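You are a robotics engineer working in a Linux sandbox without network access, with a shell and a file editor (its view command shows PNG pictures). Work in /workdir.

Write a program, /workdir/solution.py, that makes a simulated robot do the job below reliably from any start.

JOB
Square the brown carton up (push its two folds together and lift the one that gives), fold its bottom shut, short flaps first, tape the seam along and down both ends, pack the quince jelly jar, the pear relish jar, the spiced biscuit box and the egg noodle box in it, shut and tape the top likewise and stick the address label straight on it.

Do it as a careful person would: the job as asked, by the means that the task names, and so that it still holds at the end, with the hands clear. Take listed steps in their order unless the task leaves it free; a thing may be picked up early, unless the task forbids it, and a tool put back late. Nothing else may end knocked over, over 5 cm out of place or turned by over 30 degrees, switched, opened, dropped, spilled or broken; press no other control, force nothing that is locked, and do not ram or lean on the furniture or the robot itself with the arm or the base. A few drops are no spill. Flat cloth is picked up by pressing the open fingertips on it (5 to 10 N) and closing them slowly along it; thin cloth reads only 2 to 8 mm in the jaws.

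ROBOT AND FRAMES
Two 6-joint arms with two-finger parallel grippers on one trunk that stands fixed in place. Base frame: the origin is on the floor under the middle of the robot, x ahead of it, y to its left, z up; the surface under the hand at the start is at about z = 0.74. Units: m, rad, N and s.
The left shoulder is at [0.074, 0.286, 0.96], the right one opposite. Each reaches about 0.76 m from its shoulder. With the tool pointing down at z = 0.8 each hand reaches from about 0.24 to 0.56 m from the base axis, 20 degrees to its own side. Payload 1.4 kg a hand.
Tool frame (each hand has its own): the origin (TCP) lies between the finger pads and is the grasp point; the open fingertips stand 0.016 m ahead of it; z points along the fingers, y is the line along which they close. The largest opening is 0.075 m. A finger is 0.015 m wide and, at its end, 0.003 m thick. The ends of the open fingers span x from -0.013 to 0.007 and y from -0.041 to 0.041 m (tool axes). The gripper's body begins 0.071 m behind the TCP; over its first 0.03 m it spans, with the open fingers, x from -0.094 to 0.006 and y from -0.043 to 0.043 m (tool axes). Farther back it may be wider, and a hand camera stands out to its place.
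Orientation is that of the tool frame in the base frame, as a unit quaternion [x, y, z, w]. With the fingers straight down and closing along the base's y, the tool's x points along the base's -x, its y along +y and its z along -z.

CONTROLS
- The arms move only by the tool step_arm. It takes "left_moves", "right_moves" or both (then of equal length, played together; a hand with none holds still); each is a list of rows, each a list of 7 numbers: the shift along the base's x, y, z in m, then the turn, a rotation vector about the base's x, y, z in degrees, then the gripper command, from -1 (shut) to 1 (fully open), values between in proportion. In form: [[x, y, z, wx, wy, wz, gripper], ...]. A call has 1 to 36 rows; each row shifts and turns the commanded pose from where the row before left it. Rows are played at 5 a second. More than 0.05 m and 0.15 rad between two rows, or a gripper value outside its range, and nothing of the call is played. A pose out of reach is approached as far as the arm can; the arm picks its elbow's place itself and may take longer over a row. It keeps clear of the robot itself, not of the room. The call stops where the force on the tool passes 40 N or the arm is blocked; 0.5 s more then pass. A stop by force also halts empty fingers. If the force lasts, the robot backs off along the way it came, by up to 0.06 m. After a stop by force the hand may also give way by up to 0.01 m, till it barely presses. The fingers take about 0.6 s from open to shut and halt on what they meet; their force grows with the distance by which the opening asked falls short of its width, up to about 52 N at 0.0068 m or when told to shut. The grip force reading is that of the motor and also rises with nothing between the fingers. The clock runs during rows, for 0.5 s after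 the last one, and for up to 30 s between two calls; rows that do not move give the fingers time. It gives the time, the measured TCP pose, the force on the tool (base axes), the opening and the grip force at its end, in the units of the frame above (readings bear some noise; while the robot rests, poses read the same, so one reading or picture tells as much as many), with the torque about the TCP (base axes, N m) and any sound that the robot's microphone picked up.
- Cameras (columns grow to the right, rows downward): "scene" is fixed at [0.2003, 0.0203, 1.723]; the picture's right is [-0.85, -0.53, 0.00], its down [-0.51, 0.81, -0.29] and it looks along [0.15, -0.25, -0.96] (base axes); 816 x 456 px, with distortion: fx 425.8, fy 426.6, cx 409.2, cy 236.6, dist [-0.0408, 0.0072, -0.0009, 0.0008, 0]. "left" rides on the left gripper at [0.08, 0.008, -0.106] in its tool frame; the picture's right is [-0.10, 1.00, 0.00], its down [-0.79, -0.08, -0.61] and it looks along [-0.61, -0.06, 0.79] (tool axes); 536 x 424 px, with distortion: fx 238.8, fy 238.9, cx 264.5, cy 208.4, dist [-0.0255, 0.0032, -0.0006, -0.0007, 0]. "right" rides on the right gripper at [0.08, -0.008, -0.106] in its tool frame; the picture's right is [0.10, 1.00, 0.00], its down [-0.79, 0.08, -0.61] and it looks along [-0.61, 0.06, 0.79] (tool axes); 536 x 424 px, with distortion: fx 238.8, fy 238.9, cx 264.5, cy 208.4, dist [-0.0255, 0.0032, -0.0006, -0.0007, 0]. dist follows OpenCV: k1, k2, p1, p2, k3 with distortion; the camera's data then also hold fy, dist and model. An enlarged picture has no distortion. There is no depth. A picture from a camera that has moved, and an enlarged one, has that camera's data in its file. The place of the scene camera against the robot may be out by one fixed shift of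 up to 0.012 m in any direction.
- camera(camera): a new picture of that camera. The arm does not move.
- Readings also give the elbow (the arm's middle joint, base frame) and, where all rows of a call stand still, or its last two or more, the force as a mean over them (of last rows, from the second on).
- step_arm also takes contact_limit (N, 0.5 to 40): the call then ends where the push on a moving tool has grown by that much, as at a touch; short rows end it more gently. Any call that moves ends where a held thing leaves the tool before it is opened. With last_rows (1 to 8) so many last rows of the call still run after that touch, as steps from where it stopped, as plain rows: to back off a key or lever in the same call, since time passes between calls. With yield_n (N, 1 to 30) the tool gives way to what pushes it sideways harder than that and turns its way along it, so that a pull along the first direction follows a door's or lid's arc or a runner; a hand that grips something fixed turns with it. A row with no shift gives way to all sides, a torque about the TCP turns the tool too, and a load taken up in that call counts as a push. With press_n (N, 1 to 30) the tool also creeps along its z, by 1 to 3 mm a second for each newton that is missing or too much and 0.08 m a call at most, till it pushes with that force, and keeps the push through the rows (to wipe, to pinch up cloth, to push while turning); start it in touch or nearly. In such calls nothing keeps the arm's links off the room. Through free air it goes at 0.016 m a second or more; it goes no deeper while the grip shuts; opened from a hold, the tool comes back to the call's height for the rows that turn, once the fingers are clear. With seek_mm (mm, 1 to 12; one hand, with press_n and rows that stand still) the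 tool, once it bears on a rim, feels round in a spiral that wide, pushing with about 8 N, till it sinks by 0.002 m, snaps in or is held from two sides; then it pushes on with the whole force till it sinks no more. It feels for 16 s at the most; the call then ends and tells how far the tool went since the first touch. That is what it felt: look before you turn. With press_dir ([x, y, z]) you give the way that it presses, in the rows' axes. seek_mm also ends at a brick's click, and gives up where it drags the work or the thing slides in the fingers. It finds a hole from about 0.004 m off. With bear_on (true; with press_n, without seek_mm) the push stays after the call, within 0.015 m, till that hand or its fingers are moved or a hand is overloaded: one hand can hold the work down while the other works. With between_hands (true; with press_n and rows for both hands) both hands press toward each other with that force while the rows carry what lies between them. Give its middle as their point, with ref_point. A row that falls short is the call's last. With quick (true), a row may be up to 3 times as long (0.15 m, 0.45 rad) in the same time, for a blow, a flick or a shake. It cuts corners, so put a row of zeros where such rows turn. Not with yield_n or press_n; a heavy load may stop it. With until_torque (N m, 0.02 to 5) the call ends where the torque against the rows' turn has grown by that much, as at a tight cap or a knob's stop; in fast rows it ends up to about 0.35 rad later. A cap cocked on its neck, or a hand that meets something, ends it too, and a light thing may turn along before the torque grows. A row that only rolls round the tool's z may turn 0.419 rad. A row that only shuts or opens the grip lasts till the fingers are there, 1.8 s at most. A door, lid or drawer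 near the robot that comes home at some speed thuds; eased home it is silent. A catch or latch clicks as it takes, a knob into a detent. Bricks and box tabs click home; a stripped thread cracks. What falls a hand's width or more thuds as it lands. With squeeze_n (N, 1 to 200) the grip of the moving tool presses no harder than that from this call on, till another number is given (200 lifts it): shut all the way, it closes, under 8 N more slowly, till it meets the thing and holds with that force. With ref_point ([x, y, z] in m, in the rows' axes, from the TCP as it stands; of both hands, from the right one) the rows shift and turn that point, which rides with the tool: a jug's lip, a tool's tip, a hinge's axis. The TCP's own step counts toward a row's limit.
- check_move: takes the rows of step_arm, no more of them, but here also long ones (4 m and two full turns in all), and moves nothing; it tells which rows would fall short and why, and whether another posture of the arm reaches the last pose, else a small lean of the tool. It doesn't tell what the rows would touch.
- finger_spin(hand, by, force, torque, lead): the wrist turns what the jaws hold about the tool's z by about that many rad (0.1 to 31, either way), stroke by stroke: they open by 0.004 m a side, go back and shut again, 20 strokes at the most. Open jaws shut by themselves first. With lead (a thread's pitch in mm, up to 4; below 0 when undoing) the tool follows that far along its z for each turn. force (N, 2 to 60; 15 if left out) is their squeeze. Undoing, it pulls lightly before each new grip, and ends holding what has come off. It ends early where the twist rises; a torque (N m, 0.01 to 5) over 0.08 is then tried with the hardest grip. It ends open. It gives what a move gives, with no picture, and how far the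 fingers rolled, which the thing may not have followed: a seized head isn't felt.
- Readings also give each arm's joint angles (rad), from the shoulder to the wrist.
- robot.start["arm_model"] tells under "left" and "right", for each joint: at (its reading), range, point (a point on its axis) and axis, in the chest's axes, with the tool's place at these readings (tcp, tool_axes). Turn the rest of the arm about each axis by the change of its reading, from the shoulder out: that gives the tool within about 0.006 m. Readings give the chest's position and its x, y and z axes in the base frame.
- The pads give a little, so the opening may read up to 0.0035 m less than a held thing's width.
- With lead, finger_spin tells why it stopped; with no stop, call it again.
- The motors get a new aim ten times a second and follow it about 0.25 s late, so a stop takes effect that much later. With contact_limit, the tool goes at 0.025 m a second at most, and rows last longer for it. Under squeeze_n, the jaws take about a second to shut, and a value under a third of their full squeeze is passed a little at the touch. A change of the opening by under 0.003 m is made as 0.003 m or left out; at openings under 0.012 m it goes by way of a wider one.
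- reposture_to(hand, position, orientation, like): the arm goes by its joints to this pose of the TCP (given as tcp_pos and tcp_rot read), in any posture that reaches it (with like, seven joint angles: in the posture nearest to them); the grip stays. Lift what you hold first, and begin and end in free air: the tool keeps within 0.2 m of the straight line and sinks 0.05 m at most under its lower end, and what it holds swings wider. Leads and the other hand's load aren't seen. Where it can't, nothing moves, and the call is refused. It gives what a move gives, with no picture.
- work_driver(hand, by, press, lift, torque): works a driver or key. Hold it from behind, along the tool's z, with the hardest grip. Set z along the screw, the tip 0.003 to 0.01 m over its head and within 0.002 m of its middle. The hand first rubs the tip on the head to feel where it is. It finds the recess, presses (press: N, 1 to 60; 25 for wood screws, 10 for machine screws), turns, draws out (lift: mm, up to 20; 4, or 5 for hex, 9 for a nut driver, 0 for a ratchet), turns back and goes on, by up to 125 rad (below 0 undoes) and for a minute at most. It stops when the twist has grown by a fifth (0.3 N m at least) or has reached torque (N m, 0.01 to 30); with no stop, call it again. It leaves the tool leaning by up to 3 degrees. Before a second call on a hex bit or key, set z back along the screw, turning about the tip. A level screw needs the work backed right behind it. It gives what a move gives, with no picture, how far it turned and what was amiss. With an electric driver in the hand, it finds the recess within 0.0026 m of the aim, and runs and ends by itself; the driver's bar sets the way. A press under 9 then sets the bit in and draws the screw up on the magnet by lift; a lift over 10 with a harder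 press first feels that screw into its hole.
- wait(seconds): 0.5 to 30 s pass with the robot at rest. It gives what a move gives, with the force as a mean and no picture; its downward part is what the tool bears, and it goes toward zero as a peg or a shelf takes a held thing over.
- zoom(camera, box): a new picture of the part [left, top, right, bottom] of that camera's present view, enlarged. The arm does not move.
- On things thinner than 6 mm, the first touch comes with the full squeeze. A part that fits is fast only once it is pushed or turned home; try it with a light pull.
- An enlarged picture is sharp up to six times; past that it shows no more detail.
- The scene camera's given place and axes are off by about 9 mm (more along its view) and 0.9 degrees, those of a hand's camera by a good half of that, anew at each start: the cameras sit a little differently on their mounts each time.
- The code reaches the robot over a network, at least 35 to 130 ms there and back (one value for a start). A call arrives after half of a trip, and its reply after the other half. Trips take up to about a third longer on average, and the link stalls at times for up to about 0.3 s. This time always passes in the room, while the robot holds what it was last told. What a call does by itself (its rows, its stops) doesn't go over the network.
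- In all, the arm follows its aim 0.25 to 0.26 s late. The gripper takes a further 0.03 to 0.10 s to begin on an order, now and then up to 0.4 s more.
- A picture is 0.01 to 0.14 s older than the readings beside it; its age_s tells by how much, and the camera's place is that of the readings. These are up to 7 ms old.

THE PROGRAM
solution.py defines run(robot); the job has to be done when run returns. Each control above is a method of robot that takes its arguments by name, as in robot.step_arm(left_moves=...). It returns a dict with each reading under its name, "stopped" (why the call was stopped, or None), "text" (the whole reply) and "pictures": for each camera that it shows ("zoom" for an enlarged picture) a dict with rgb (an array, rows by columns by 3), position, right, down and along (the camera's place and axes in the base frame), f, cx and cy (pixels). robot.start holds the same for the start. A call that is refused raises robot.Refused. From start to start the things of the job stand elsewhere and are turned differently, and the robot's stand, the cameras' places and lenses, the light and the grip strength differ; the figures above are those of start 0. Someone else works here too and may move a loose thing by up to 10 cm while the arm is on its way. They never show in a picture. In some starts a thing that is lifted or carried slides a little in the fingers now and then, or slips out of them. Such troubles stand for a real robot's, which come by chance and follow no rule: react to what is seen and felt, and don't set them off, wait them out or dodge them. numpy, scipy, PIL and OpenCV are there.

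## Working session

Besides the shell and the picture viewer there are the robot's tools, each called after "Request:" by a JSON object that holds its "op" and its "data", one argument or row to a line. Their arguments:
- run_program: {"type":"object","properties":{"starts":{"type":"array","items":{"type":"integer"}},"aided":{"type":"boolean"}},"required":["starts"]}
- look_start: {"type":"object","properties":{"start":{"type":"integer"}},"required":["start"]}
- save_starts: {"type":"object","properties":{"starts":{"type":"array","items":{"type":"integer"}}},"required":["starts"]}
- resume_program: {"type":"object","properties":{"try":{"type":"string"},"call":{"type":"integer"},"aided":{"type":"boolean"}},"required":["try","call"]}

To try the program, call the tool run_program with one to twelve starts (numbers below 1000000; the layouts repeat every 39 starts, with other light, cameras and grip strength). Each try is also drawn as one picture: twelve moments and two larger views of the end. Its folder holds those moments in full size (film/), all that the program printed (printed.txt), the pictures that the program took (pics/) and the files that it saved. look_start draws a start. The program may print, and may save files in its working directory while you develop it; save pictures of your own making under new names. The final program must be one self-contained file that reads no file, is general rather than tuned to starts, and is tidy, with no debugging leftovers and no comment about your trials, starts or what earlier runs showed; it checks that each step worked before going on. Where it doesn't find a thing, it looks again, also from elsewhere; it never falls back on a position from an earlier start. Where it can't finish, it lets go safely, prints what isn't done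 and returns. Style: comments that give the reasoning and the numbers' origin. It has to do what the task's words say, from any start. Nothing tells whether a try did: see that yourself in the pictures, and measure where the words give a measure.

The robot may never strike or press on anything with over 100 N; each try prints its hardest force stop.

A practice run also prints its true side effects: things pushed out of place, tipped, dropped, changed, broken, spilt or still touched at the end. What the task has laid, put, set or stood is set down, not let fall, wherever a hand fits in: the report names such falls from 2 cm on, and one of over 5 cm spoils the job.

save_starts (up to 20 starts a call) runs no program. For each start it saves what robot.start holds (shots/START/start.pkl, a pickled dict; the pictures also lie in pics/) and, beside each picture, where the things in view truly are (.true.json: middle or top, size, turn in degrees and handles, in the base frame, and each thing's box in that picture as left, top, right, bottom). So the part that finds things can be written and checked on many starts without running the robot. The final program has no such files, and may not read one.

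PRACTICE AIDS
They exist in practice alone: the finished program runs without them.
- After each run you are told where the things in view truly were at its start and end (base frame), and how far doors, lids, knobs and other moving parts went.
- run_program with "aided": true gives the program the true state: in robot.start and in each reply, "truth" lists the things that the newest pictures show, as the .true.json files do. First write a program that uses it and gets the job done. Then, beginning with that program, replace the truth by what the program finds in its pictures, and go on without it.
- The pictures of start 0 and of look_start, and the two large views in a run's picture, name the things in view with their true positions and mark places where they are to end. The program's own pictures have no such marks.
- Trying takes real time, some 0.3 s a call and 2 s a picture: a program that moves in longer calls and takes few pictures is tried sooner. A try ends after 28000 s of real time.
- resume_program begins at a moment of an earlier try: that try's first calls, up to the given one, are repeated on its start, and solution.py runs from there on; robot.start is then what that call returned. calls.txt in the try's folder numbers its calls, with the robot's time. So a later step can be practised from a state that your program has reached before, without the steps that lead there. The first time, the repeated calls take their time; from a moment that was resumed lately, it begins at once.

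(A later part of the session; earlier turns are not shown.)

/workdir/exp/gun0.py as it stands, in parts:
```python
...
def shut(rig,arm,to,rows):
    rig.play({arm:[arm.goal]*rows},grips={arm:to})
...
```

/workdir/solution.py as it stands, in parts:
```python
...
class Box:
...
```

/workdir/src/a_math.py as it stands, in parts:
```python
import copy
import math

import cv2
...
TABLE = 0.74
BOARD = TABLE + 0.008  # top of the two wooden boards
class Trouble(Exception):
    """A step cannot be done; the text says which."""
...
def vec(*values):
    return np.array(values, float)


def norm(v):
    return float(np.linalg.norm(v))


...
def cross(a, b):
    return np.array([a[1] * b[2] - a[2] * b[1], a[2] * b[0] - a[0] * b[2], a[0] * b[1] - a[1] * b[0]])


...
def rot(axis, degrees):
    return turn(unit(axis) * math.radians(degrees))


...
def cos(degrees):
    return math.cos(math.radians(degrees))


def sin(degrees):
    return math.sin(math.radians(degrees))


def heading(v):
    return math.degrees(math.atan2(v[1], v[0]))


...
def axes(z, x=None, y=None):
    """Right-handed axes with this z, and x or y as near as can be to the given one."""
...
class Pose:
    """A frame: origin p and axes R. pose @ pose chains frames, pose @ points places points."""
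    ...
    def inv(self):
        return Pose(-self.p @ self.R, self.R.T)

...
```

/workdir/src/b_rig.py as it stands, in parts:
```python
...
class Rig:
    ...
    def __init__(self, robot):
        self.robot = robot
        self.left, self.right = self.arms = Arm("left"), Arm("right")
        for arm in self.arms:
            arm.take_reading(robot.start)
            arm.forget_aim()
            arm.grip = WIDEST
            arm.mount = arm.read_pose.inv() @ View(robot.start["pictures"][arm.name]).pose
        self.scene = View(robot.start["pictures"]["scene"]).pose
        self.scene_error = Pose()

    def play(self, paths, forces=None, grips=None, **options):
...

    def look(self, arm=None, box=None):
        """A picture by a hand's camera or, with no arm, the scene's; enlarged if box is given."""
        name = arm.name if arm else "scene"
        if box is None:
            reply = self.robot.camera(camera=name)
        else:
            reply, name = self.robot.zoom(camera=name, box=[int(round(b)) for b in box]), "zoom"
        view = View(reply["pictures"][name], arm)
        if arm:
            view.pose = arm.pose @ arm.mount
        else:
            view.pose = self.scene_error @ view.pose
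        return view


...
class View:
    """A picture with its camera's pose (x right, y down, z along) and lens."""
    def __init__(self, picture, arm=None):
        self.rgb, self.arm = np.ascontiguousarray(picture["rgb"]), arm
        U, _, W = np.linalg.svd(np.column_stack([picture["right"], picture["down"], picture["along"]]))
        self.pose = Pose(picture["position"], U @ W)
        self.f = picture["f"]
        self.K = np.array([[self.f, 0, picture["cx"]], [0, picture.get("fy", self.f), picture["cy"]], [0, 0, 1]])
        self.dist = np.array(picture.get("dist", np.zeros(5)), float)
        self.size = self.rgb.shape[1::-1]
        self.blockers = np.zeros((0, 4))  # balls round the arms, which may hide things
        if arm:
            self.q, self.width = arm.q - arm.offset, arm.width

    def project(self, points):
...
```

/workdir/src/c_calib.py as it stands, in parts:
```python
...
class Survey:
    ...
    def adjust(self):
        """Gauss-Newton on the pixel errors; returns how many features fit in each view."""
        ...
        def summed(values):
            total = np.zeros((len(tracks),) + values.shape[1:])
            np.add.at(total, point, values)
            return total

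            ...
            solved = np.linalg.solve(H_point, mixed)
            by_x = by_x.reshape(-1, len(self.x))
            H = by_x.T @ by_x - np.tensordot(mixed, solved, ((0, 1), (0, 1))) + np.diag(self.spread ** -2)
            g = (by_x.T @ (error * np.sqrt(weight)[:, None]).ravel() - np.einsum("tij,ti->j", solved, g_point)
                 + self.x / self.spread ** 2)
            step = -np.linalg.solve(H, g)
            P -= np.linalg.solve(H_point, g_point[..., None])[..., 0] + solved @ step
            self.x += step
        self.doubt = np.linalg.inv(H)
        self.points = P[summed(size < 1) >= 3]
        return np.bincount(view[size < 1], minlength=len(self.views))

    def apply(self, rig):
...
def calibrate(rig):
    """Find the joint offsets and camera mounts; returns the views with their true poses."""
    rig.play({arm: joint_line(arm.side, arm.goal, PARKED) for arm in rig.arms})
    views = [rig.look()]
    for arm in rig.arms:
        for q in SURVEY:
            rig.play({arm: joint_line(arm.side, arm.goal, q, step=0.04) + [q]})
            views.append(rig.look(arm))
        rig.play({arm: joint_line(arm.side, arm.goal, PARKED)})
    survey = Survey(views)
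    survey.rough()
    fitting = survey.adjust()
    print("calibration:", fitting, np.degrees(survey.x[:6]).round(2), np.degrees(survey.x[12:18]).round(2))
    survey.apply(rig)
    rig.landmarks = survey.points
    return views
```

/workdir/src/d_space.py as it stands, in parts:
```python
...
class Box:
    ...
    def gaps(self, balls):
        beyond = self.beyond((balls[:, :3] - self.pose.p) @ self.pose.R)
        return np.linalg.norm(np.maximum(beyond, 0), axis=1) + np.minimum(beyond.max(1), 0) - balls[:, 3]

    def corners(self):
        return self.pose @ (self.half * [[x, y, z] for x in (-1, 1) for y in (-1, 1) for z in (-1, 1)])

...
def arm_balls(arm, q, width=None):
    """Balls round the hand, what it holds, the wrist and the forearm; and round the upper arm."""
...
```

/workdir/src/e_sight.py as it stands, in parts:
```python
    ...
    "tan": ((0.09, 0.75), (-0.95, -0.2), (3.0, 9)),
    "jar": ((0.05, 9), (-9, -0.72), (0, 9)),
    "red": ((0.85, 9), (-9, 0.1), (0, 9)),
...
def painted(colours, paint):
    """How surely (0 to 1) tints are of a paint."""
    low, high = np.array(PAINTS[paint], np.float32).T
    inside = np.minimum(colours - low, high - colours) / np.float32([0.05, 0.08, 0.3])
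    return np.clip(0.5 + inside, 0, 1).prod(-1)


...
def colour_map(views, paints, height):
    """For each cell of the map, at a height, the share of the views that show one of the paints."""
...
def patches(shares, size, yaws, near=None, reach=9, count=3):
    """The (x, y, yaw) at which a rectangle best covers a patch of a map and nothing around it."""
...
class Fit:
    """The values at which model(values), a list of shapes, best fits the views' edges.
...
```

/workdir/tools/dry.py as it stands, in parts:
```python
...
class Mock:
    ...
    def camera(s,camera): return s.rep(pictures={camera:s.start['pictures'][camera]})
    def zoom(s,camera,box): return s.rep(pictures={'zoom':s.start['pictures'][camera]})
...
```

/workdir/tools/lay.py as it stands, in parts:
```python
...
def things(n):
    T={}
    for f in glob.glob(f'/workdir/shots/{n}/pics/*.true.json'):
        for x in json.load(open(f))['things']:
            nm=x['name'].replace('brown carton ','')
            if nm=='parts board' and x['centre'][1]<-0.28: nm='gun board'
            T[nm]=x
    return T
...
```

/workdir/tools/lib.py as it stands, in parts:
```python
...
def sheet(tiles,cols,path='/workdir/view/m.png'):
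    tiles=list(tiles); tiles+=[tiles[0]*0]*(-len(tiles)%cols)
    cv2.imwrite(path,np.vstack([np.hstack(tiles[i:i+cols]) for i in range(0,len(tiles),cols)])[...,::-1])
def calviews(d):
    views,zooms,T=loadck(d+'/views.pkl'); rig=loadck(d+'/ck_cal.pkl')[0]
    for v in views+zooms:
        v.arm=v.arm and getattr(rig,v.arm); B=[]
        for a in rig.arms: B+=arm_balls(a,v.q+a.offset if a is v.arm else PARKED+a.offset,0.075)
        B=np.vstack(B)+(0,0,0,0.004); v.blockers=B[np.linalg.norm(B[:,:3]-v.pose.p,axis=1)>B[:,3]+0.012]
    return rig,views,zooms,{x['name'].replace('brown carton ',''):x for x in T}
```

View /workdir/view/m.png

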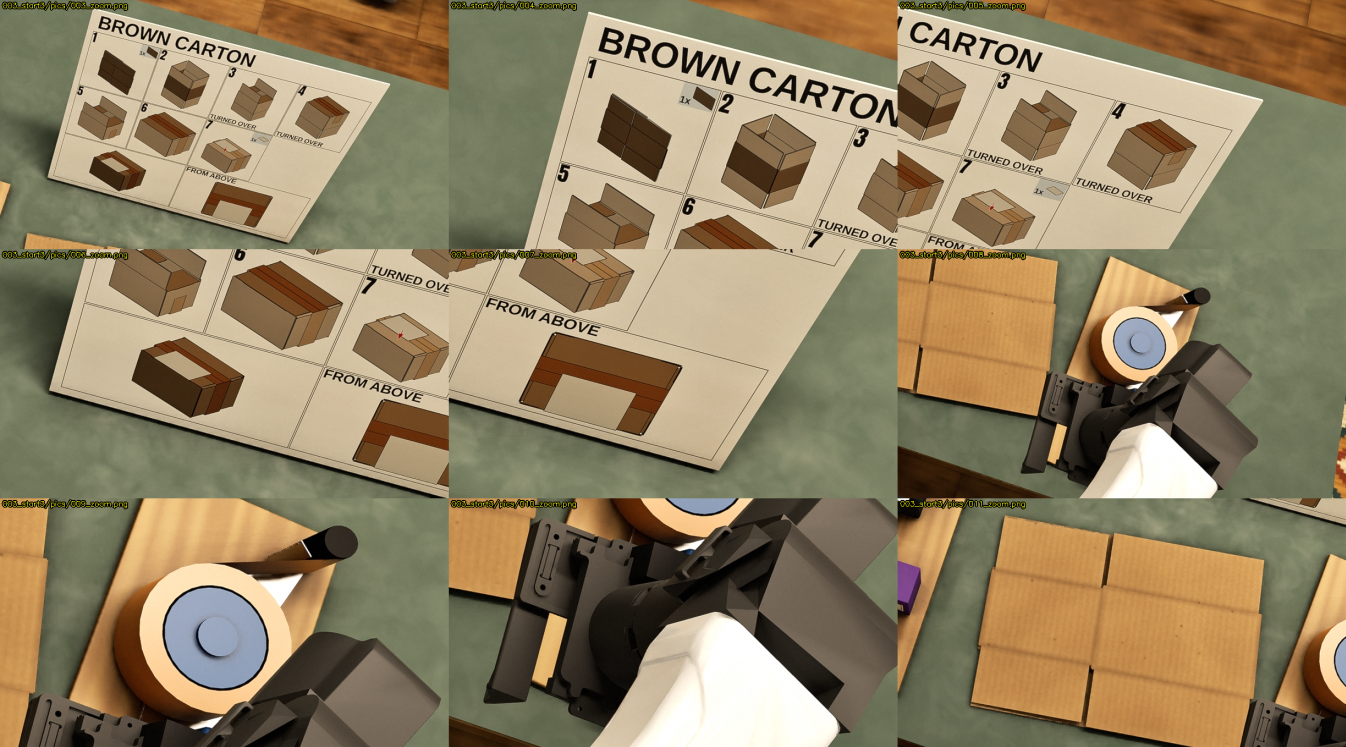

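```bash
cd /workdir; ls runs/038_start28/film | head -20; python3 -c "
import cv2
a=cv2.imread('runs/038_start28/film.png'); print(a.shape); h=a.shape[0]
cv2.imwrite('view/m.png',a[int(h*0.5):])
"; cat tools/t7.py | head -40; cat runs/024_start28/printed.txt | head -30
```

```text
00_544s.png
01_544s.png
02_546s.png
03_561s.png
04_593s.png
05_598s.png
06_598s.png
07_599s.png
08_600s.png
09_601s.png
10_603s.png
11_624s.png
(1000, 1280, 3)
exec(open('/workdir/tools/lay.py').read().split("if __name__")[0])
tiles=[]
for d in sys.argv[1:]:
    rig,views,zooms,T=calviews(d); T={**things(int(d.split('start')[1])%39),**T}; V=views+zooms; done=[]
    for th,nm in ((Thing('f',FEEDER,(('white',),0.075,LABEL[:2]),period=360),'address label'),
       (Thing('b',[block((0.075,0.048,0.056),'teal')],(('teal',),0.045,(0.075,0.048))),'spiced biscuit box'),
       (Thing('n',[block((0.06,0.044,0.066),'purple')],(('purple',),0.055,(0.06,0.044))),'egg noodle box'),
       (Thing('j',JAR,(('jar','red'),0.047,(0.045,0.045)),period=0),'pear relish jar'),
       (Thing('j2',JAR,(('jar','red'),0.047,(0.045,0.045)),period=0),'quince jelly jar'),
       (Thing('g',GUN,(('blue',),0.045,(0.12,0.035),-0.094,-0.0175),period=360),'blue tape gun'),
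       (Thing('c',[block((0.329,0.238,0.009),'tan')],(('tan',),0.009,(0.329,0.238)),floor=TABLE),'left wall'),
       ):
        t=time.time(); fs=th.seek(V,done); f=fs[0]; th.put(f); done+=th.shapes; x=T.get(nm,{})
        print(d[4:],th.name,f.values.round(4),x.get('centre'),x.get('yaw'),[round(g.quality,2) for g in fs],f.doubt.round(4),'%.1fs'%(time.time()-t))
        for o in sorted(f.outlines,key=lambda o:o.pixel/len(o.points)**.5)[:2]: tiles.append(overlay(o,th.shapes,size=300))
sheet(tiles,5)
[ 0.4961 -0.1226  0.742 ] -97.48088617952368
top 60 [77] tip=[0.1857 0.0106 0.1142] F=[ 0.1  4.9 -2. ] phi=57.3 tilt=1
  rest [79] tip=[0.2411 0.0101 0.0206] F=[-0.9  2.1  1.5] phi=9.2 tilt=1
top 90 [81] tip=[0.0984 0.0079 0.1335] F=[-0.4  1.8 -0.6] phi=96.1 tilt=1
  rest [83] tip=[0.2406 0.0088 0.0195] F=[-0.7  2.   1.3] phi=9.9 tilt=1
top 90 [85] tip=[0.0981 0.0074 0.1334] F=[-0.3  1.7 -0.7] phi=96.1 tilt=1
held [87] tip=[0.0981 0.0074 0.1334] F=[-0.3  1.7 -0.7] phi=96.8 tilt=1
  rest [89] tip=[0.2402 0.0086 0.0196] F=[-0.7  1.9  1.2] phi=9.9 tilt=1
top 108 [91] tip=[0.0539 0.0058 0.1233] F=[-0.7  0.9  0.6] phi=115.5 tilt=2
  rest [93] tip=[0.24   0.0084 0.0193] F=[-1.   1.8  1.7] phi=9.8 tilt=1
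square [95] tip=[0.092  0.0064 0.1327] F=[-0.7  0.8 -0. ] phi=98.8 tilt=1
== ck square call 95 t=175.3
flap 45 [101] C=[0.5, -0.12, 0.744] yaw=-95.0 tilt=1 bbf=6 btf=0 bw=81 fbf=-0 lbf=0 lw=99 rbf=0 rtf=0 rw=99
[ 3.4 -1.4 -3.7]
  rest [103] C=[0.5, -0.12, 0.744] yaw=-95.0 tilt=1 bbf=2 btf=0 bw=81 fbf=0 lbf=0 lw=99 rbf=0 rtf=0 rw=99
flap 90 [105] C=[0.51, -0.121, 0.744] yaw=-96.0 tilt=1 bbf=3 btf=0 bw=81 fbf=0 lbf=0 lw=99 rbf=0 rtf=0 rw=99
[ 5.7 -2.  -6.4]
  rest [107] C=[0.506, -0.12, 0.745] yaw=-95.0 tilt=2 bbf=2 btf=0 bw=80 fbf=2 lbf=0 lw=100 rbf=0 rtf=0 rw=100
flap 130 [109] C=[0.555, -0.125, 0.744] yaw=-94.0 tilt=1 bbf=5 btf=0 bw=80 fbf=1 lbf=0 lw=100 rbf=0 rtf=0 rw=100
[ 4.1 -0.9 -5. ]
  rest [112] bbf=1 btf=0 bw=80 fbf=1 lbf=1 ltf=0 lw=100 rbf=0 rtf=0 rw=100
== ck flap call 112 t=199.6
```

View /workdir/view/m.png

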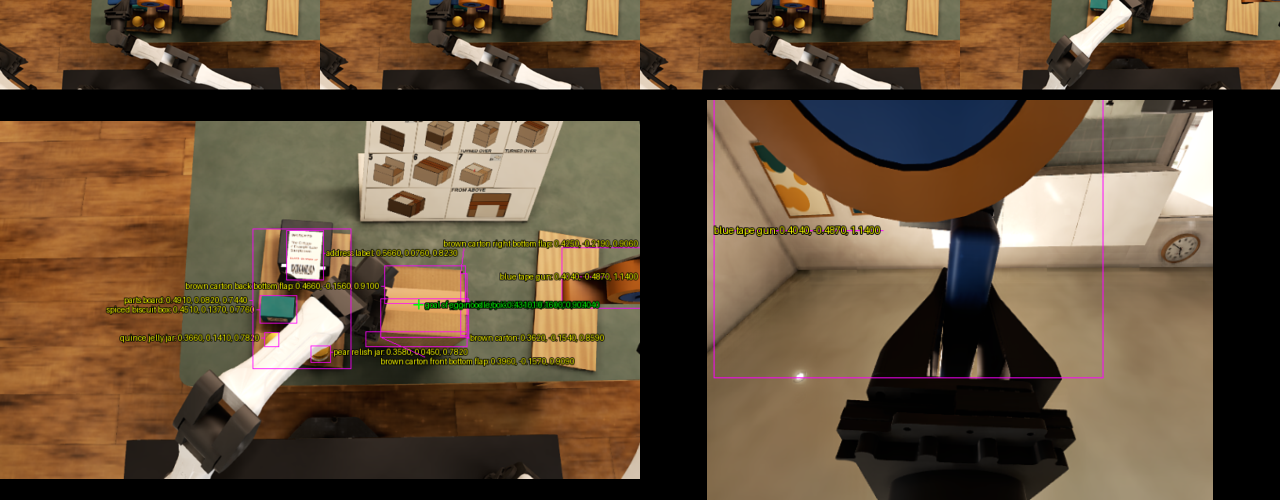

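```bash
cd /workdir; cat > src/f_things.py <<'EOF'


# ---------------------------------------------------------------- the things on the table
# Sizes are measured in calibrated pictures. Each thing's frame lies under its middle.

def level(x, y, yaw, z=0.0):
    return Pose((x, y, z), rot(Z, yaw))


def moved(pose, shapes):
    copies = [copy.copy(shape) for shape in shapes]
    for shape in copies:
        shape.pose = pose @ shape.pose
    return copies


def block(size, paint, x=0.0, y=0.0, z=0.0):
    return Box(Pose((x, y, z + size[2] / 2)), size, paint)


def can(radius, height, paint, x=0.0, y=0.0, z=0.0):
    return Can(Pose((x, y, z + height / 2)), radius, height, paint)


class Thing:
    """A rigid thing standing on a level. It looks the same after a turn by period.

    patch tells how to seek it in a colour map: paints, height, size and the patch's middle."""

    def __init__(self, name, parts, patch, floor=BOARD, period=180):
        self.name, self.parts, self.patch, self.floor, self.period = name, parts, patch, floor, period
        self.pose = None

    @property
    def shapes(self):
        return [] if self.pose is None else moved(self.pose, self.parts)

    @property
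    def place(self):
        return vec(*self.pose.p[:2], heading(self.pose.R[:, 0]))

    def model(self, values):
        return moved(level(*values, self.floor), self.parts)

    def fit(self, views, guess, others=(), spread=(0.012, 0.012, 8)):
        return Fit(self.model, guess, spread, views, others, spacing=max(0.005, max(self.patch[2]) / 30))

    def seek(self, views, others=(), near=None, reach=9):
        """The best fit among the places where its colours are, or None."""
        paints, height, size, *offset = self.patch
        yaws = np.arange(0, 180, 10) if self.period else [0]
        fits = []
        for x, y, yaw in patches(colour_map(views, paints, self.floor + height), size, yaws, near, reach):
            if all(shape.gaps(vec(x, y, self.floor + height, 0)[None])[0] > 0 for shape in others):
                for turned in range(0, max(self.period, 1), 180):
                    at = level(x, y, yaw + turned) @ -vec(*(offset or (0, 0)), 0)
                    fits.append(self.fit(views, (*at[:2], yaw + turned), others))
        return max(fits, key=lambda fit: fit.quality, default=None)

    def put(self, fit):
        self.pose = level(*fit.values, self.floor)


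def jar():
    return Thing("a jar", [can(0.0245, 0.052, "jar"), can(0.0232, 0.0095, "lid", z=0.0585)],
                 (("jar", "red"), 0.047, (0.045, 0.045)), period=0)


def packet(name, size, paint):
    return Thing(name, [block(size, paint)], ((paint,), size[2] - 0.011, size[:2]))


def slab(name, size):
    return Thing(name, [block(size, "tan")], (("tan",), size[2], size[:2]), floor=TABLE)


# The tape gun lies on its side; x runs along its handle toward the roller.
ROLLER = vec(0.1425, -0.052, 0.029)
HUB = (0.03, 0.01)
GUN = [block((0.12, 0.024, 0.028), "blue", -0.094, -0.0175, 0.015), can(0.0535, 0.047, "orange", *HUB, 0.005),
       can(0.036, 0.002, "blue", *HUB, 0.052), can(0.01, 0.051, "black", *ROLLER[:2], 0.003)]

# The label lies on its feeder and overhangs it toward -x.
LABEL = vec(0.114, 0.076, 0.0002)
FEEDER = [block((0.1065, 0.118, 0.073), "black", 0.031), block(LABEL, "white", z=0.0745)]

# The instruction card is a tent of two sheets, with its origin under the middle of its front edge.
CARD = [Box(Pose((0.0965 + 0.048 * side, 0, 0.1325), rot(Y, -20 * side)), (0.003, 0.42, 0.282), paint)
        for side, paint in ((-1, "card"), (1, None))]

# The carton: half its length and half its width between the creases, and its walls' height.
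LONG, WIDE, DEEP = 0.095, 0.0675, 0.101
SHEET, FLAP = 0.0035, 0.0685
SIDES = "left", "right", "near", "far"


class Carton:
    """Its pose lies in the middle of the rim that is worked on, with x along the long walls to
    the right and z out of that end. skew (degrees) shifts the far wall to the right. folds are
    that end's flap angles, from 0 (open) to 90 (shut); floored says that the other end is shut."""

    def __init__(self, pose, skew=0.0, floored=False):
        self.pose, self.skew, self.floored = pose, skew, floored
        self.folds = dict.fromkeys(SIDES, 0.0)

    def but(self, **changes):
        """A copy with other flap angles (by side), pose, skew or floored."""
        other = copy.copy(self)
        other.folds = {side: changes.pop(side, angle) for side, angle in self.folds.items()}
        other.__dict__.update(changes)
        return other

    @property
    def across(self):
        """The direction of the short walls in its own axes."""
        return vec(sin(self.skew), cos(self.skew), 0)

    def flap(self, side, angle=None):
        """A flap's frame: on its crease, with y out of its outer face and z along it."""
        angle = self.folds[side] if angle is None else angle
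        sign = 1 if side in ("right", "far") else -1
        if side in ("left", "right"):
            # The short flaps are creased lower by the sheet's thickness, to lie under the long ones.
            middle, out = sign * LONG * X - 0.004 * Z, sign * cross(self.across, Z)
        else:
            middle, out = sign * WIDE * self.across, sign * Y
        along, out_now = Z * cos(angle) - out * sin(angle), out * cos(angle) + Z * sin(angle)
        return self.pose @ Pose(middle + out * SHEET / 2, np.column_stack([cross(out_now, along), out_now, along]))

    def leaf(self, side, angle=None):
        width = 2 * (WIDE if side in ("left", "right") else LONG) - 0.004
        return Box(self.flap(side, angle) @ Pose(FLAP / 2 * Z), (width, SHEET, FLAP), "tan")

    @property
    def walls(self):
        """The walls with what is at the other end: open flaps or the floor."""
        shapes = []
        for side in SIDES:
            short = side in ("left", "right")
            height = DEEP - 0.004 * short if self.floored else DEEP - 0.008 * short + FLAP
            width = 2 * WIDE if short else 2 * LONG
            shapes.append(Box(self.flap(side, 0) @ Pose(-height / 2 * Z), (width, SHEET, height), "tan"))
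        if self.floored:
            shapes.append(Box(self.pose @ Pose((0.002 - DEEP) * Z), (2 * LONG, 2 * WIDE, 0.008), "tan"))
        return shapes

    @property
    def shapes(self):
        return self.walls + [self.leaf(side) for side in SIDES]

    @property
    def lying(self):
        return self.pose.R[2, 2] < 0.5

    def resting(self, skew=None):
        """A copy set on the table; if it lies, another skew leaves the lower wall in its place."""
        other = self.but(skew=self.skew if skew is None else skew)
        if self.lying:
            other.pose = other.pose + (self.flap("near").p - other.flap("near").p)
        other.pose = other.pose + (TABLE - min(shape.corners()[:, 2].min() for shape in other.walls)) * Z
        return other

    def varied(self, x, y, yaw, skew, *folds):
        """A copy shifted, turned about the upright, skewed and folded by so much more."""
        pose = self.pose.turned(rot(Z, yaw), self.pose @ (-DEEP / 2 * Z)) + (x, y, 0)
        other = self.but(pose=pose, **{side: self.folds[side] + more for side, more in zip(SIDES, folds)})
        return other.resting(self.skew + skew)
EOF
python3 - <<'EOF'
import re
p='/workdir/src/b_rig.py'; s=open(p).read()
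s=s.replace('''        self.scene = View(robot.start["pictures"]["scene"]).pose
        self.scene_error = Pose()
''','''        self.lenses = {name: View(robot.start["pictures"][name]) for name in ("scene", "left", "right")}
        self.scene_error = Pose()
''')
s=s.replace('''    def look(self, arm=None, box=None):
        """A picture by a hand's camera or, with no arm, the scene's; enlarged if box is given."""
        name = arm.name if arm else "scene"
        if box is None:
            reply = self.robot.camera(camera=name)
        else:
            reply, name = self.robot.zoom(camera=name, box=[int(round(b)) for b in box]), "zoom"
        view = View(reply["pictures"][name], arm)
        if arm:
            view.pose = arm.pose @ arm.mount
        else:
            view.pose = self.scene_error @ view.pose
        return view
''','''    def aimed(self, view, arm):
        """The view with its camera's true pose and with the arms that may hide things in it."""
        view.pose = arm.pose @ arm.mount if arm else self.scene_error @ view.pose
        view.postures = [(each, each.q - each.offset, each.width) for each in self.arms]
        return view

    def preview(self, arm=None):
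        """A camera as it stands now, to tell what a picture would take in."""
        return self.aimed(copy.copy(self.lenses[arm.name if arm else "scene"]), arm)

    def look(self, arm=None, box=None):
        """A picture by a hand's camera or, with no arm, the scene's; enlarged if box is given."""
        name = arm.name if arm else "scene"
        if box is None:
            reply = self.robot.camera(camera=name)
        else:
            reply, name = self.robot.zoom(camera=name, box=[int(round(b)) for b in box]), "zoom"
        return self.aimed(View(reply["pictures"][name], arm), arm)
''')
s=s.replace('''        self.blockers = np.zeros((0, 4))  # balls round the arms, which may hide things
        if arm:
            self.q, self.width = arm.q - arm.offset, arm.width
''','''        self.postures = []
        if arm:
            self.q = arm.q - arm.offset

    @functools.cached_property
    def blockers(self):
        """Balls round the arms, grown to close the gaps between them."""
        balls = np.vstack([part for arm, q, width in self.postures for part in arm_balls(arm, q + arm.offset, width)])
        balls[:, 3] += 0.006
        return balls[np.linalg.norm(balls[:, :3] - self.pose.p, axis=1) > balls[:, 3] + 0.012]
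''')
open(p,'w').write(s)
p='/workdir/src/a_math.py'; s=open(p).read(); s=s.replace('import copy\n','import copy\nimport functools\n'); open(p,'w').write(s)
p='/workdir/src/e_sight.py'; s=open(p).read(); s=s.replace('"jar": ((0.05, 9), (-9, -0.72), (0, 9))','"jar": ((0.05, 9), (-9, -0.65), (0, 9))'); open(p,'w').write(s)
p='/workdir/src/c_calib.py'; s=open(p).read()
s=s.replace('''    fitting = survey.adjust()
    print("calibration:", fitting, np.degrees(survey.x[:6]).round(2), np.degrees(survey.x[12:18]).round(2))
    survey.apply(rig)
    rig.landmarks = survey.points
''','''    if np.median(survey.adjust()) < 20:
        raise Trouble("the pictures of the table do not match up")
    survey.apply(rig)
''').replace('''        self.doubt = np.linalg.inv(H)
        self.points = P[summed(size < 1) >= 3]
''','')
open(p,'w').write(s)
EOF
grep -h calibration runs/040*/printed.txt; cat exp/e27.py
```

```text
calibration: [122  16  30  48  17  25  38  38  37  91  43  29  36  89  39  69  41] [-2.93  0.38 -0.62  3.   -1.1  -0.61] [ 2.65 -0.7   0.   -3.82  0.67 -2.82]
calibration: [139  21  67 122  19  31 109  32  41  86  38  37  30  69  41  36  52] [ 1.04 -0.03 -0.69  1.87  0.25  0.88] [ 0.35  0.36 -0.73  3.24  3.28 -0.74]
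calibration: [ 79  25  27  19  26  42  34  67  26  69  46  33  36 100  61  70  37] [ 0.79 -0.24 -0.02 -1.91 -0.52 -0.59] [-1.61  0.08 -0.05  0.19 -2.25  1.21]
calibration: [204  71  60  74  89 109 105 156  58 169  53  87  90 168 136 113  81] [ 0.68 -0.28  0.35  0.67 -0.79 -3.01] [-0.95  0.    0.2   3.19 -0.72 -1.38]
calibration: [132  18  13  25 106  87  27 120  22  21  27  26  80  54  32  90  25] [-2.04  0.16 -0.37  3.75  0.16 -0.54] [ 2.11  0.15 -0.77 -1.25 -0.29  0.27]
calibration: [177  31  60  75  52  57 117  84  41 140  49  55  58  83  74 115 116] [ 1.82 -0.3  -0.75  0.09  0.58 -3.66] [-1.47  0.16 -0.66  3.87 -0.55 -0.65]
def run(robot):
    t0=time.time(); rig,_=begin(robot); views=calibrate(rig); Z2=[]
    for box in ((200,90,560,370),(380,90,740,370),(520,40,816,330)): Z2.append(rig.look(None,box))
    for v in views+Z2: v.arm=v.arm and v.arm.name
    T=[x for x in PX.r.camera(camera='scene')['truth']]
    _register(); pickle.dump((views,Z2,T),open('views.pkl','wb')); PX.n+=1; ck('cal',rig); print('real',time.strftime('%H:%M:%S',time.gmtime(t0)),time.strftime('%H:%M:%S'))
```

```bash
cd /workdir; python3 - <<'EOF'
p='/workdir/src/e_sight.py'; s=open(p).read()
s=s.replace('''    """How surely (0 to 1) tints are of a paint."""
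''','''    """How surely (0 to 1) tints are of a paint."""
    if paint == "not table":
        return 1 - painted(colours, "table")
''')
open(p,'w').write(s)
p='/workdir/src/c_calib.py'; s=open(p).read(); s=s.replace('survey.adjust()) < 20','survey.adjust()) < 8'); open(p,'w').write(s)
p='/workdir/src/f_things.py'; s=open(p).read()
s=s.replace('(("tan",), size[2], size[:2]), floor=TABLE)','(("not table",), size[2], size[:2]), floor=TABLE)').replace('vec(x, y, self.floor + height, 0)[None])[0] > 0 for','vec(x, y, self.floor + height, 0.005)[None])[0] > -0.01 for')
open(p,'w').write(s)
EOF
cat > tools/t9.py <<'EOF'
exec(open('/workdir/tools/lay.py').read().split("if __name__")[0])
tiles=[]
for d in sys.argv[1:]:
    rig,views,zooms,T=calviews(d); T={**things(int(d.split('start')[1])%39),**T}; V=views+zooms
    g=lambda m: np.repeat((255*m[::-1,::-1]).astype(np.uint8)[...,None],3,2)
    tiles+=[g(colour_map(V,('table',),TABLE)),g(colour_map(V,('card',),TABLE+0.03)),g(colour_map(V,('tan',),BOARD)),g(colour_map(V,('blue',),BOARD+0.045))]
    print(d,{k:(T[k]['centre'],T[k]['yaw']) for k in T if k in('leaflet','parts board','gun board','blue tape gun')})
sheet(tiles,4)
EOF
python3 tools/t9.py 040_start{11,45,15,70,86,23}
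```

```text
040_start11 {'blue tape gun': ([0.378, -0.659, 0.777], 18.0), 'parts board': ([0.379, -0.659, 0.744], -72.0)}
040_start45 {'parts board': ([0.528, -0.477, 0.744], -93.0), 'blue tape gun': ([0.526, -0.477, 0.777], -3.0)}
040_start15 {'parts board': ([0.475, -0.591, 0.744], -79.0), 'blue tape gun': ([0.473, -0.591, 0.777], 11.0)}
040_start70 {'parts board': ([0.471, -0.423, 0.744], -85.0), 'blue tape gun': ([0.47, -0.423, 0.777], 5.0)}
040_start86 {'parts board': ([0.502, 0.042, 0.744], -89.0)}
040_start23 {'parts board': ([0.38, -0.649, 0.744], -89.0), 'blue tape gun': ([0.379, -0.649, 0.777], 1.0)}
```

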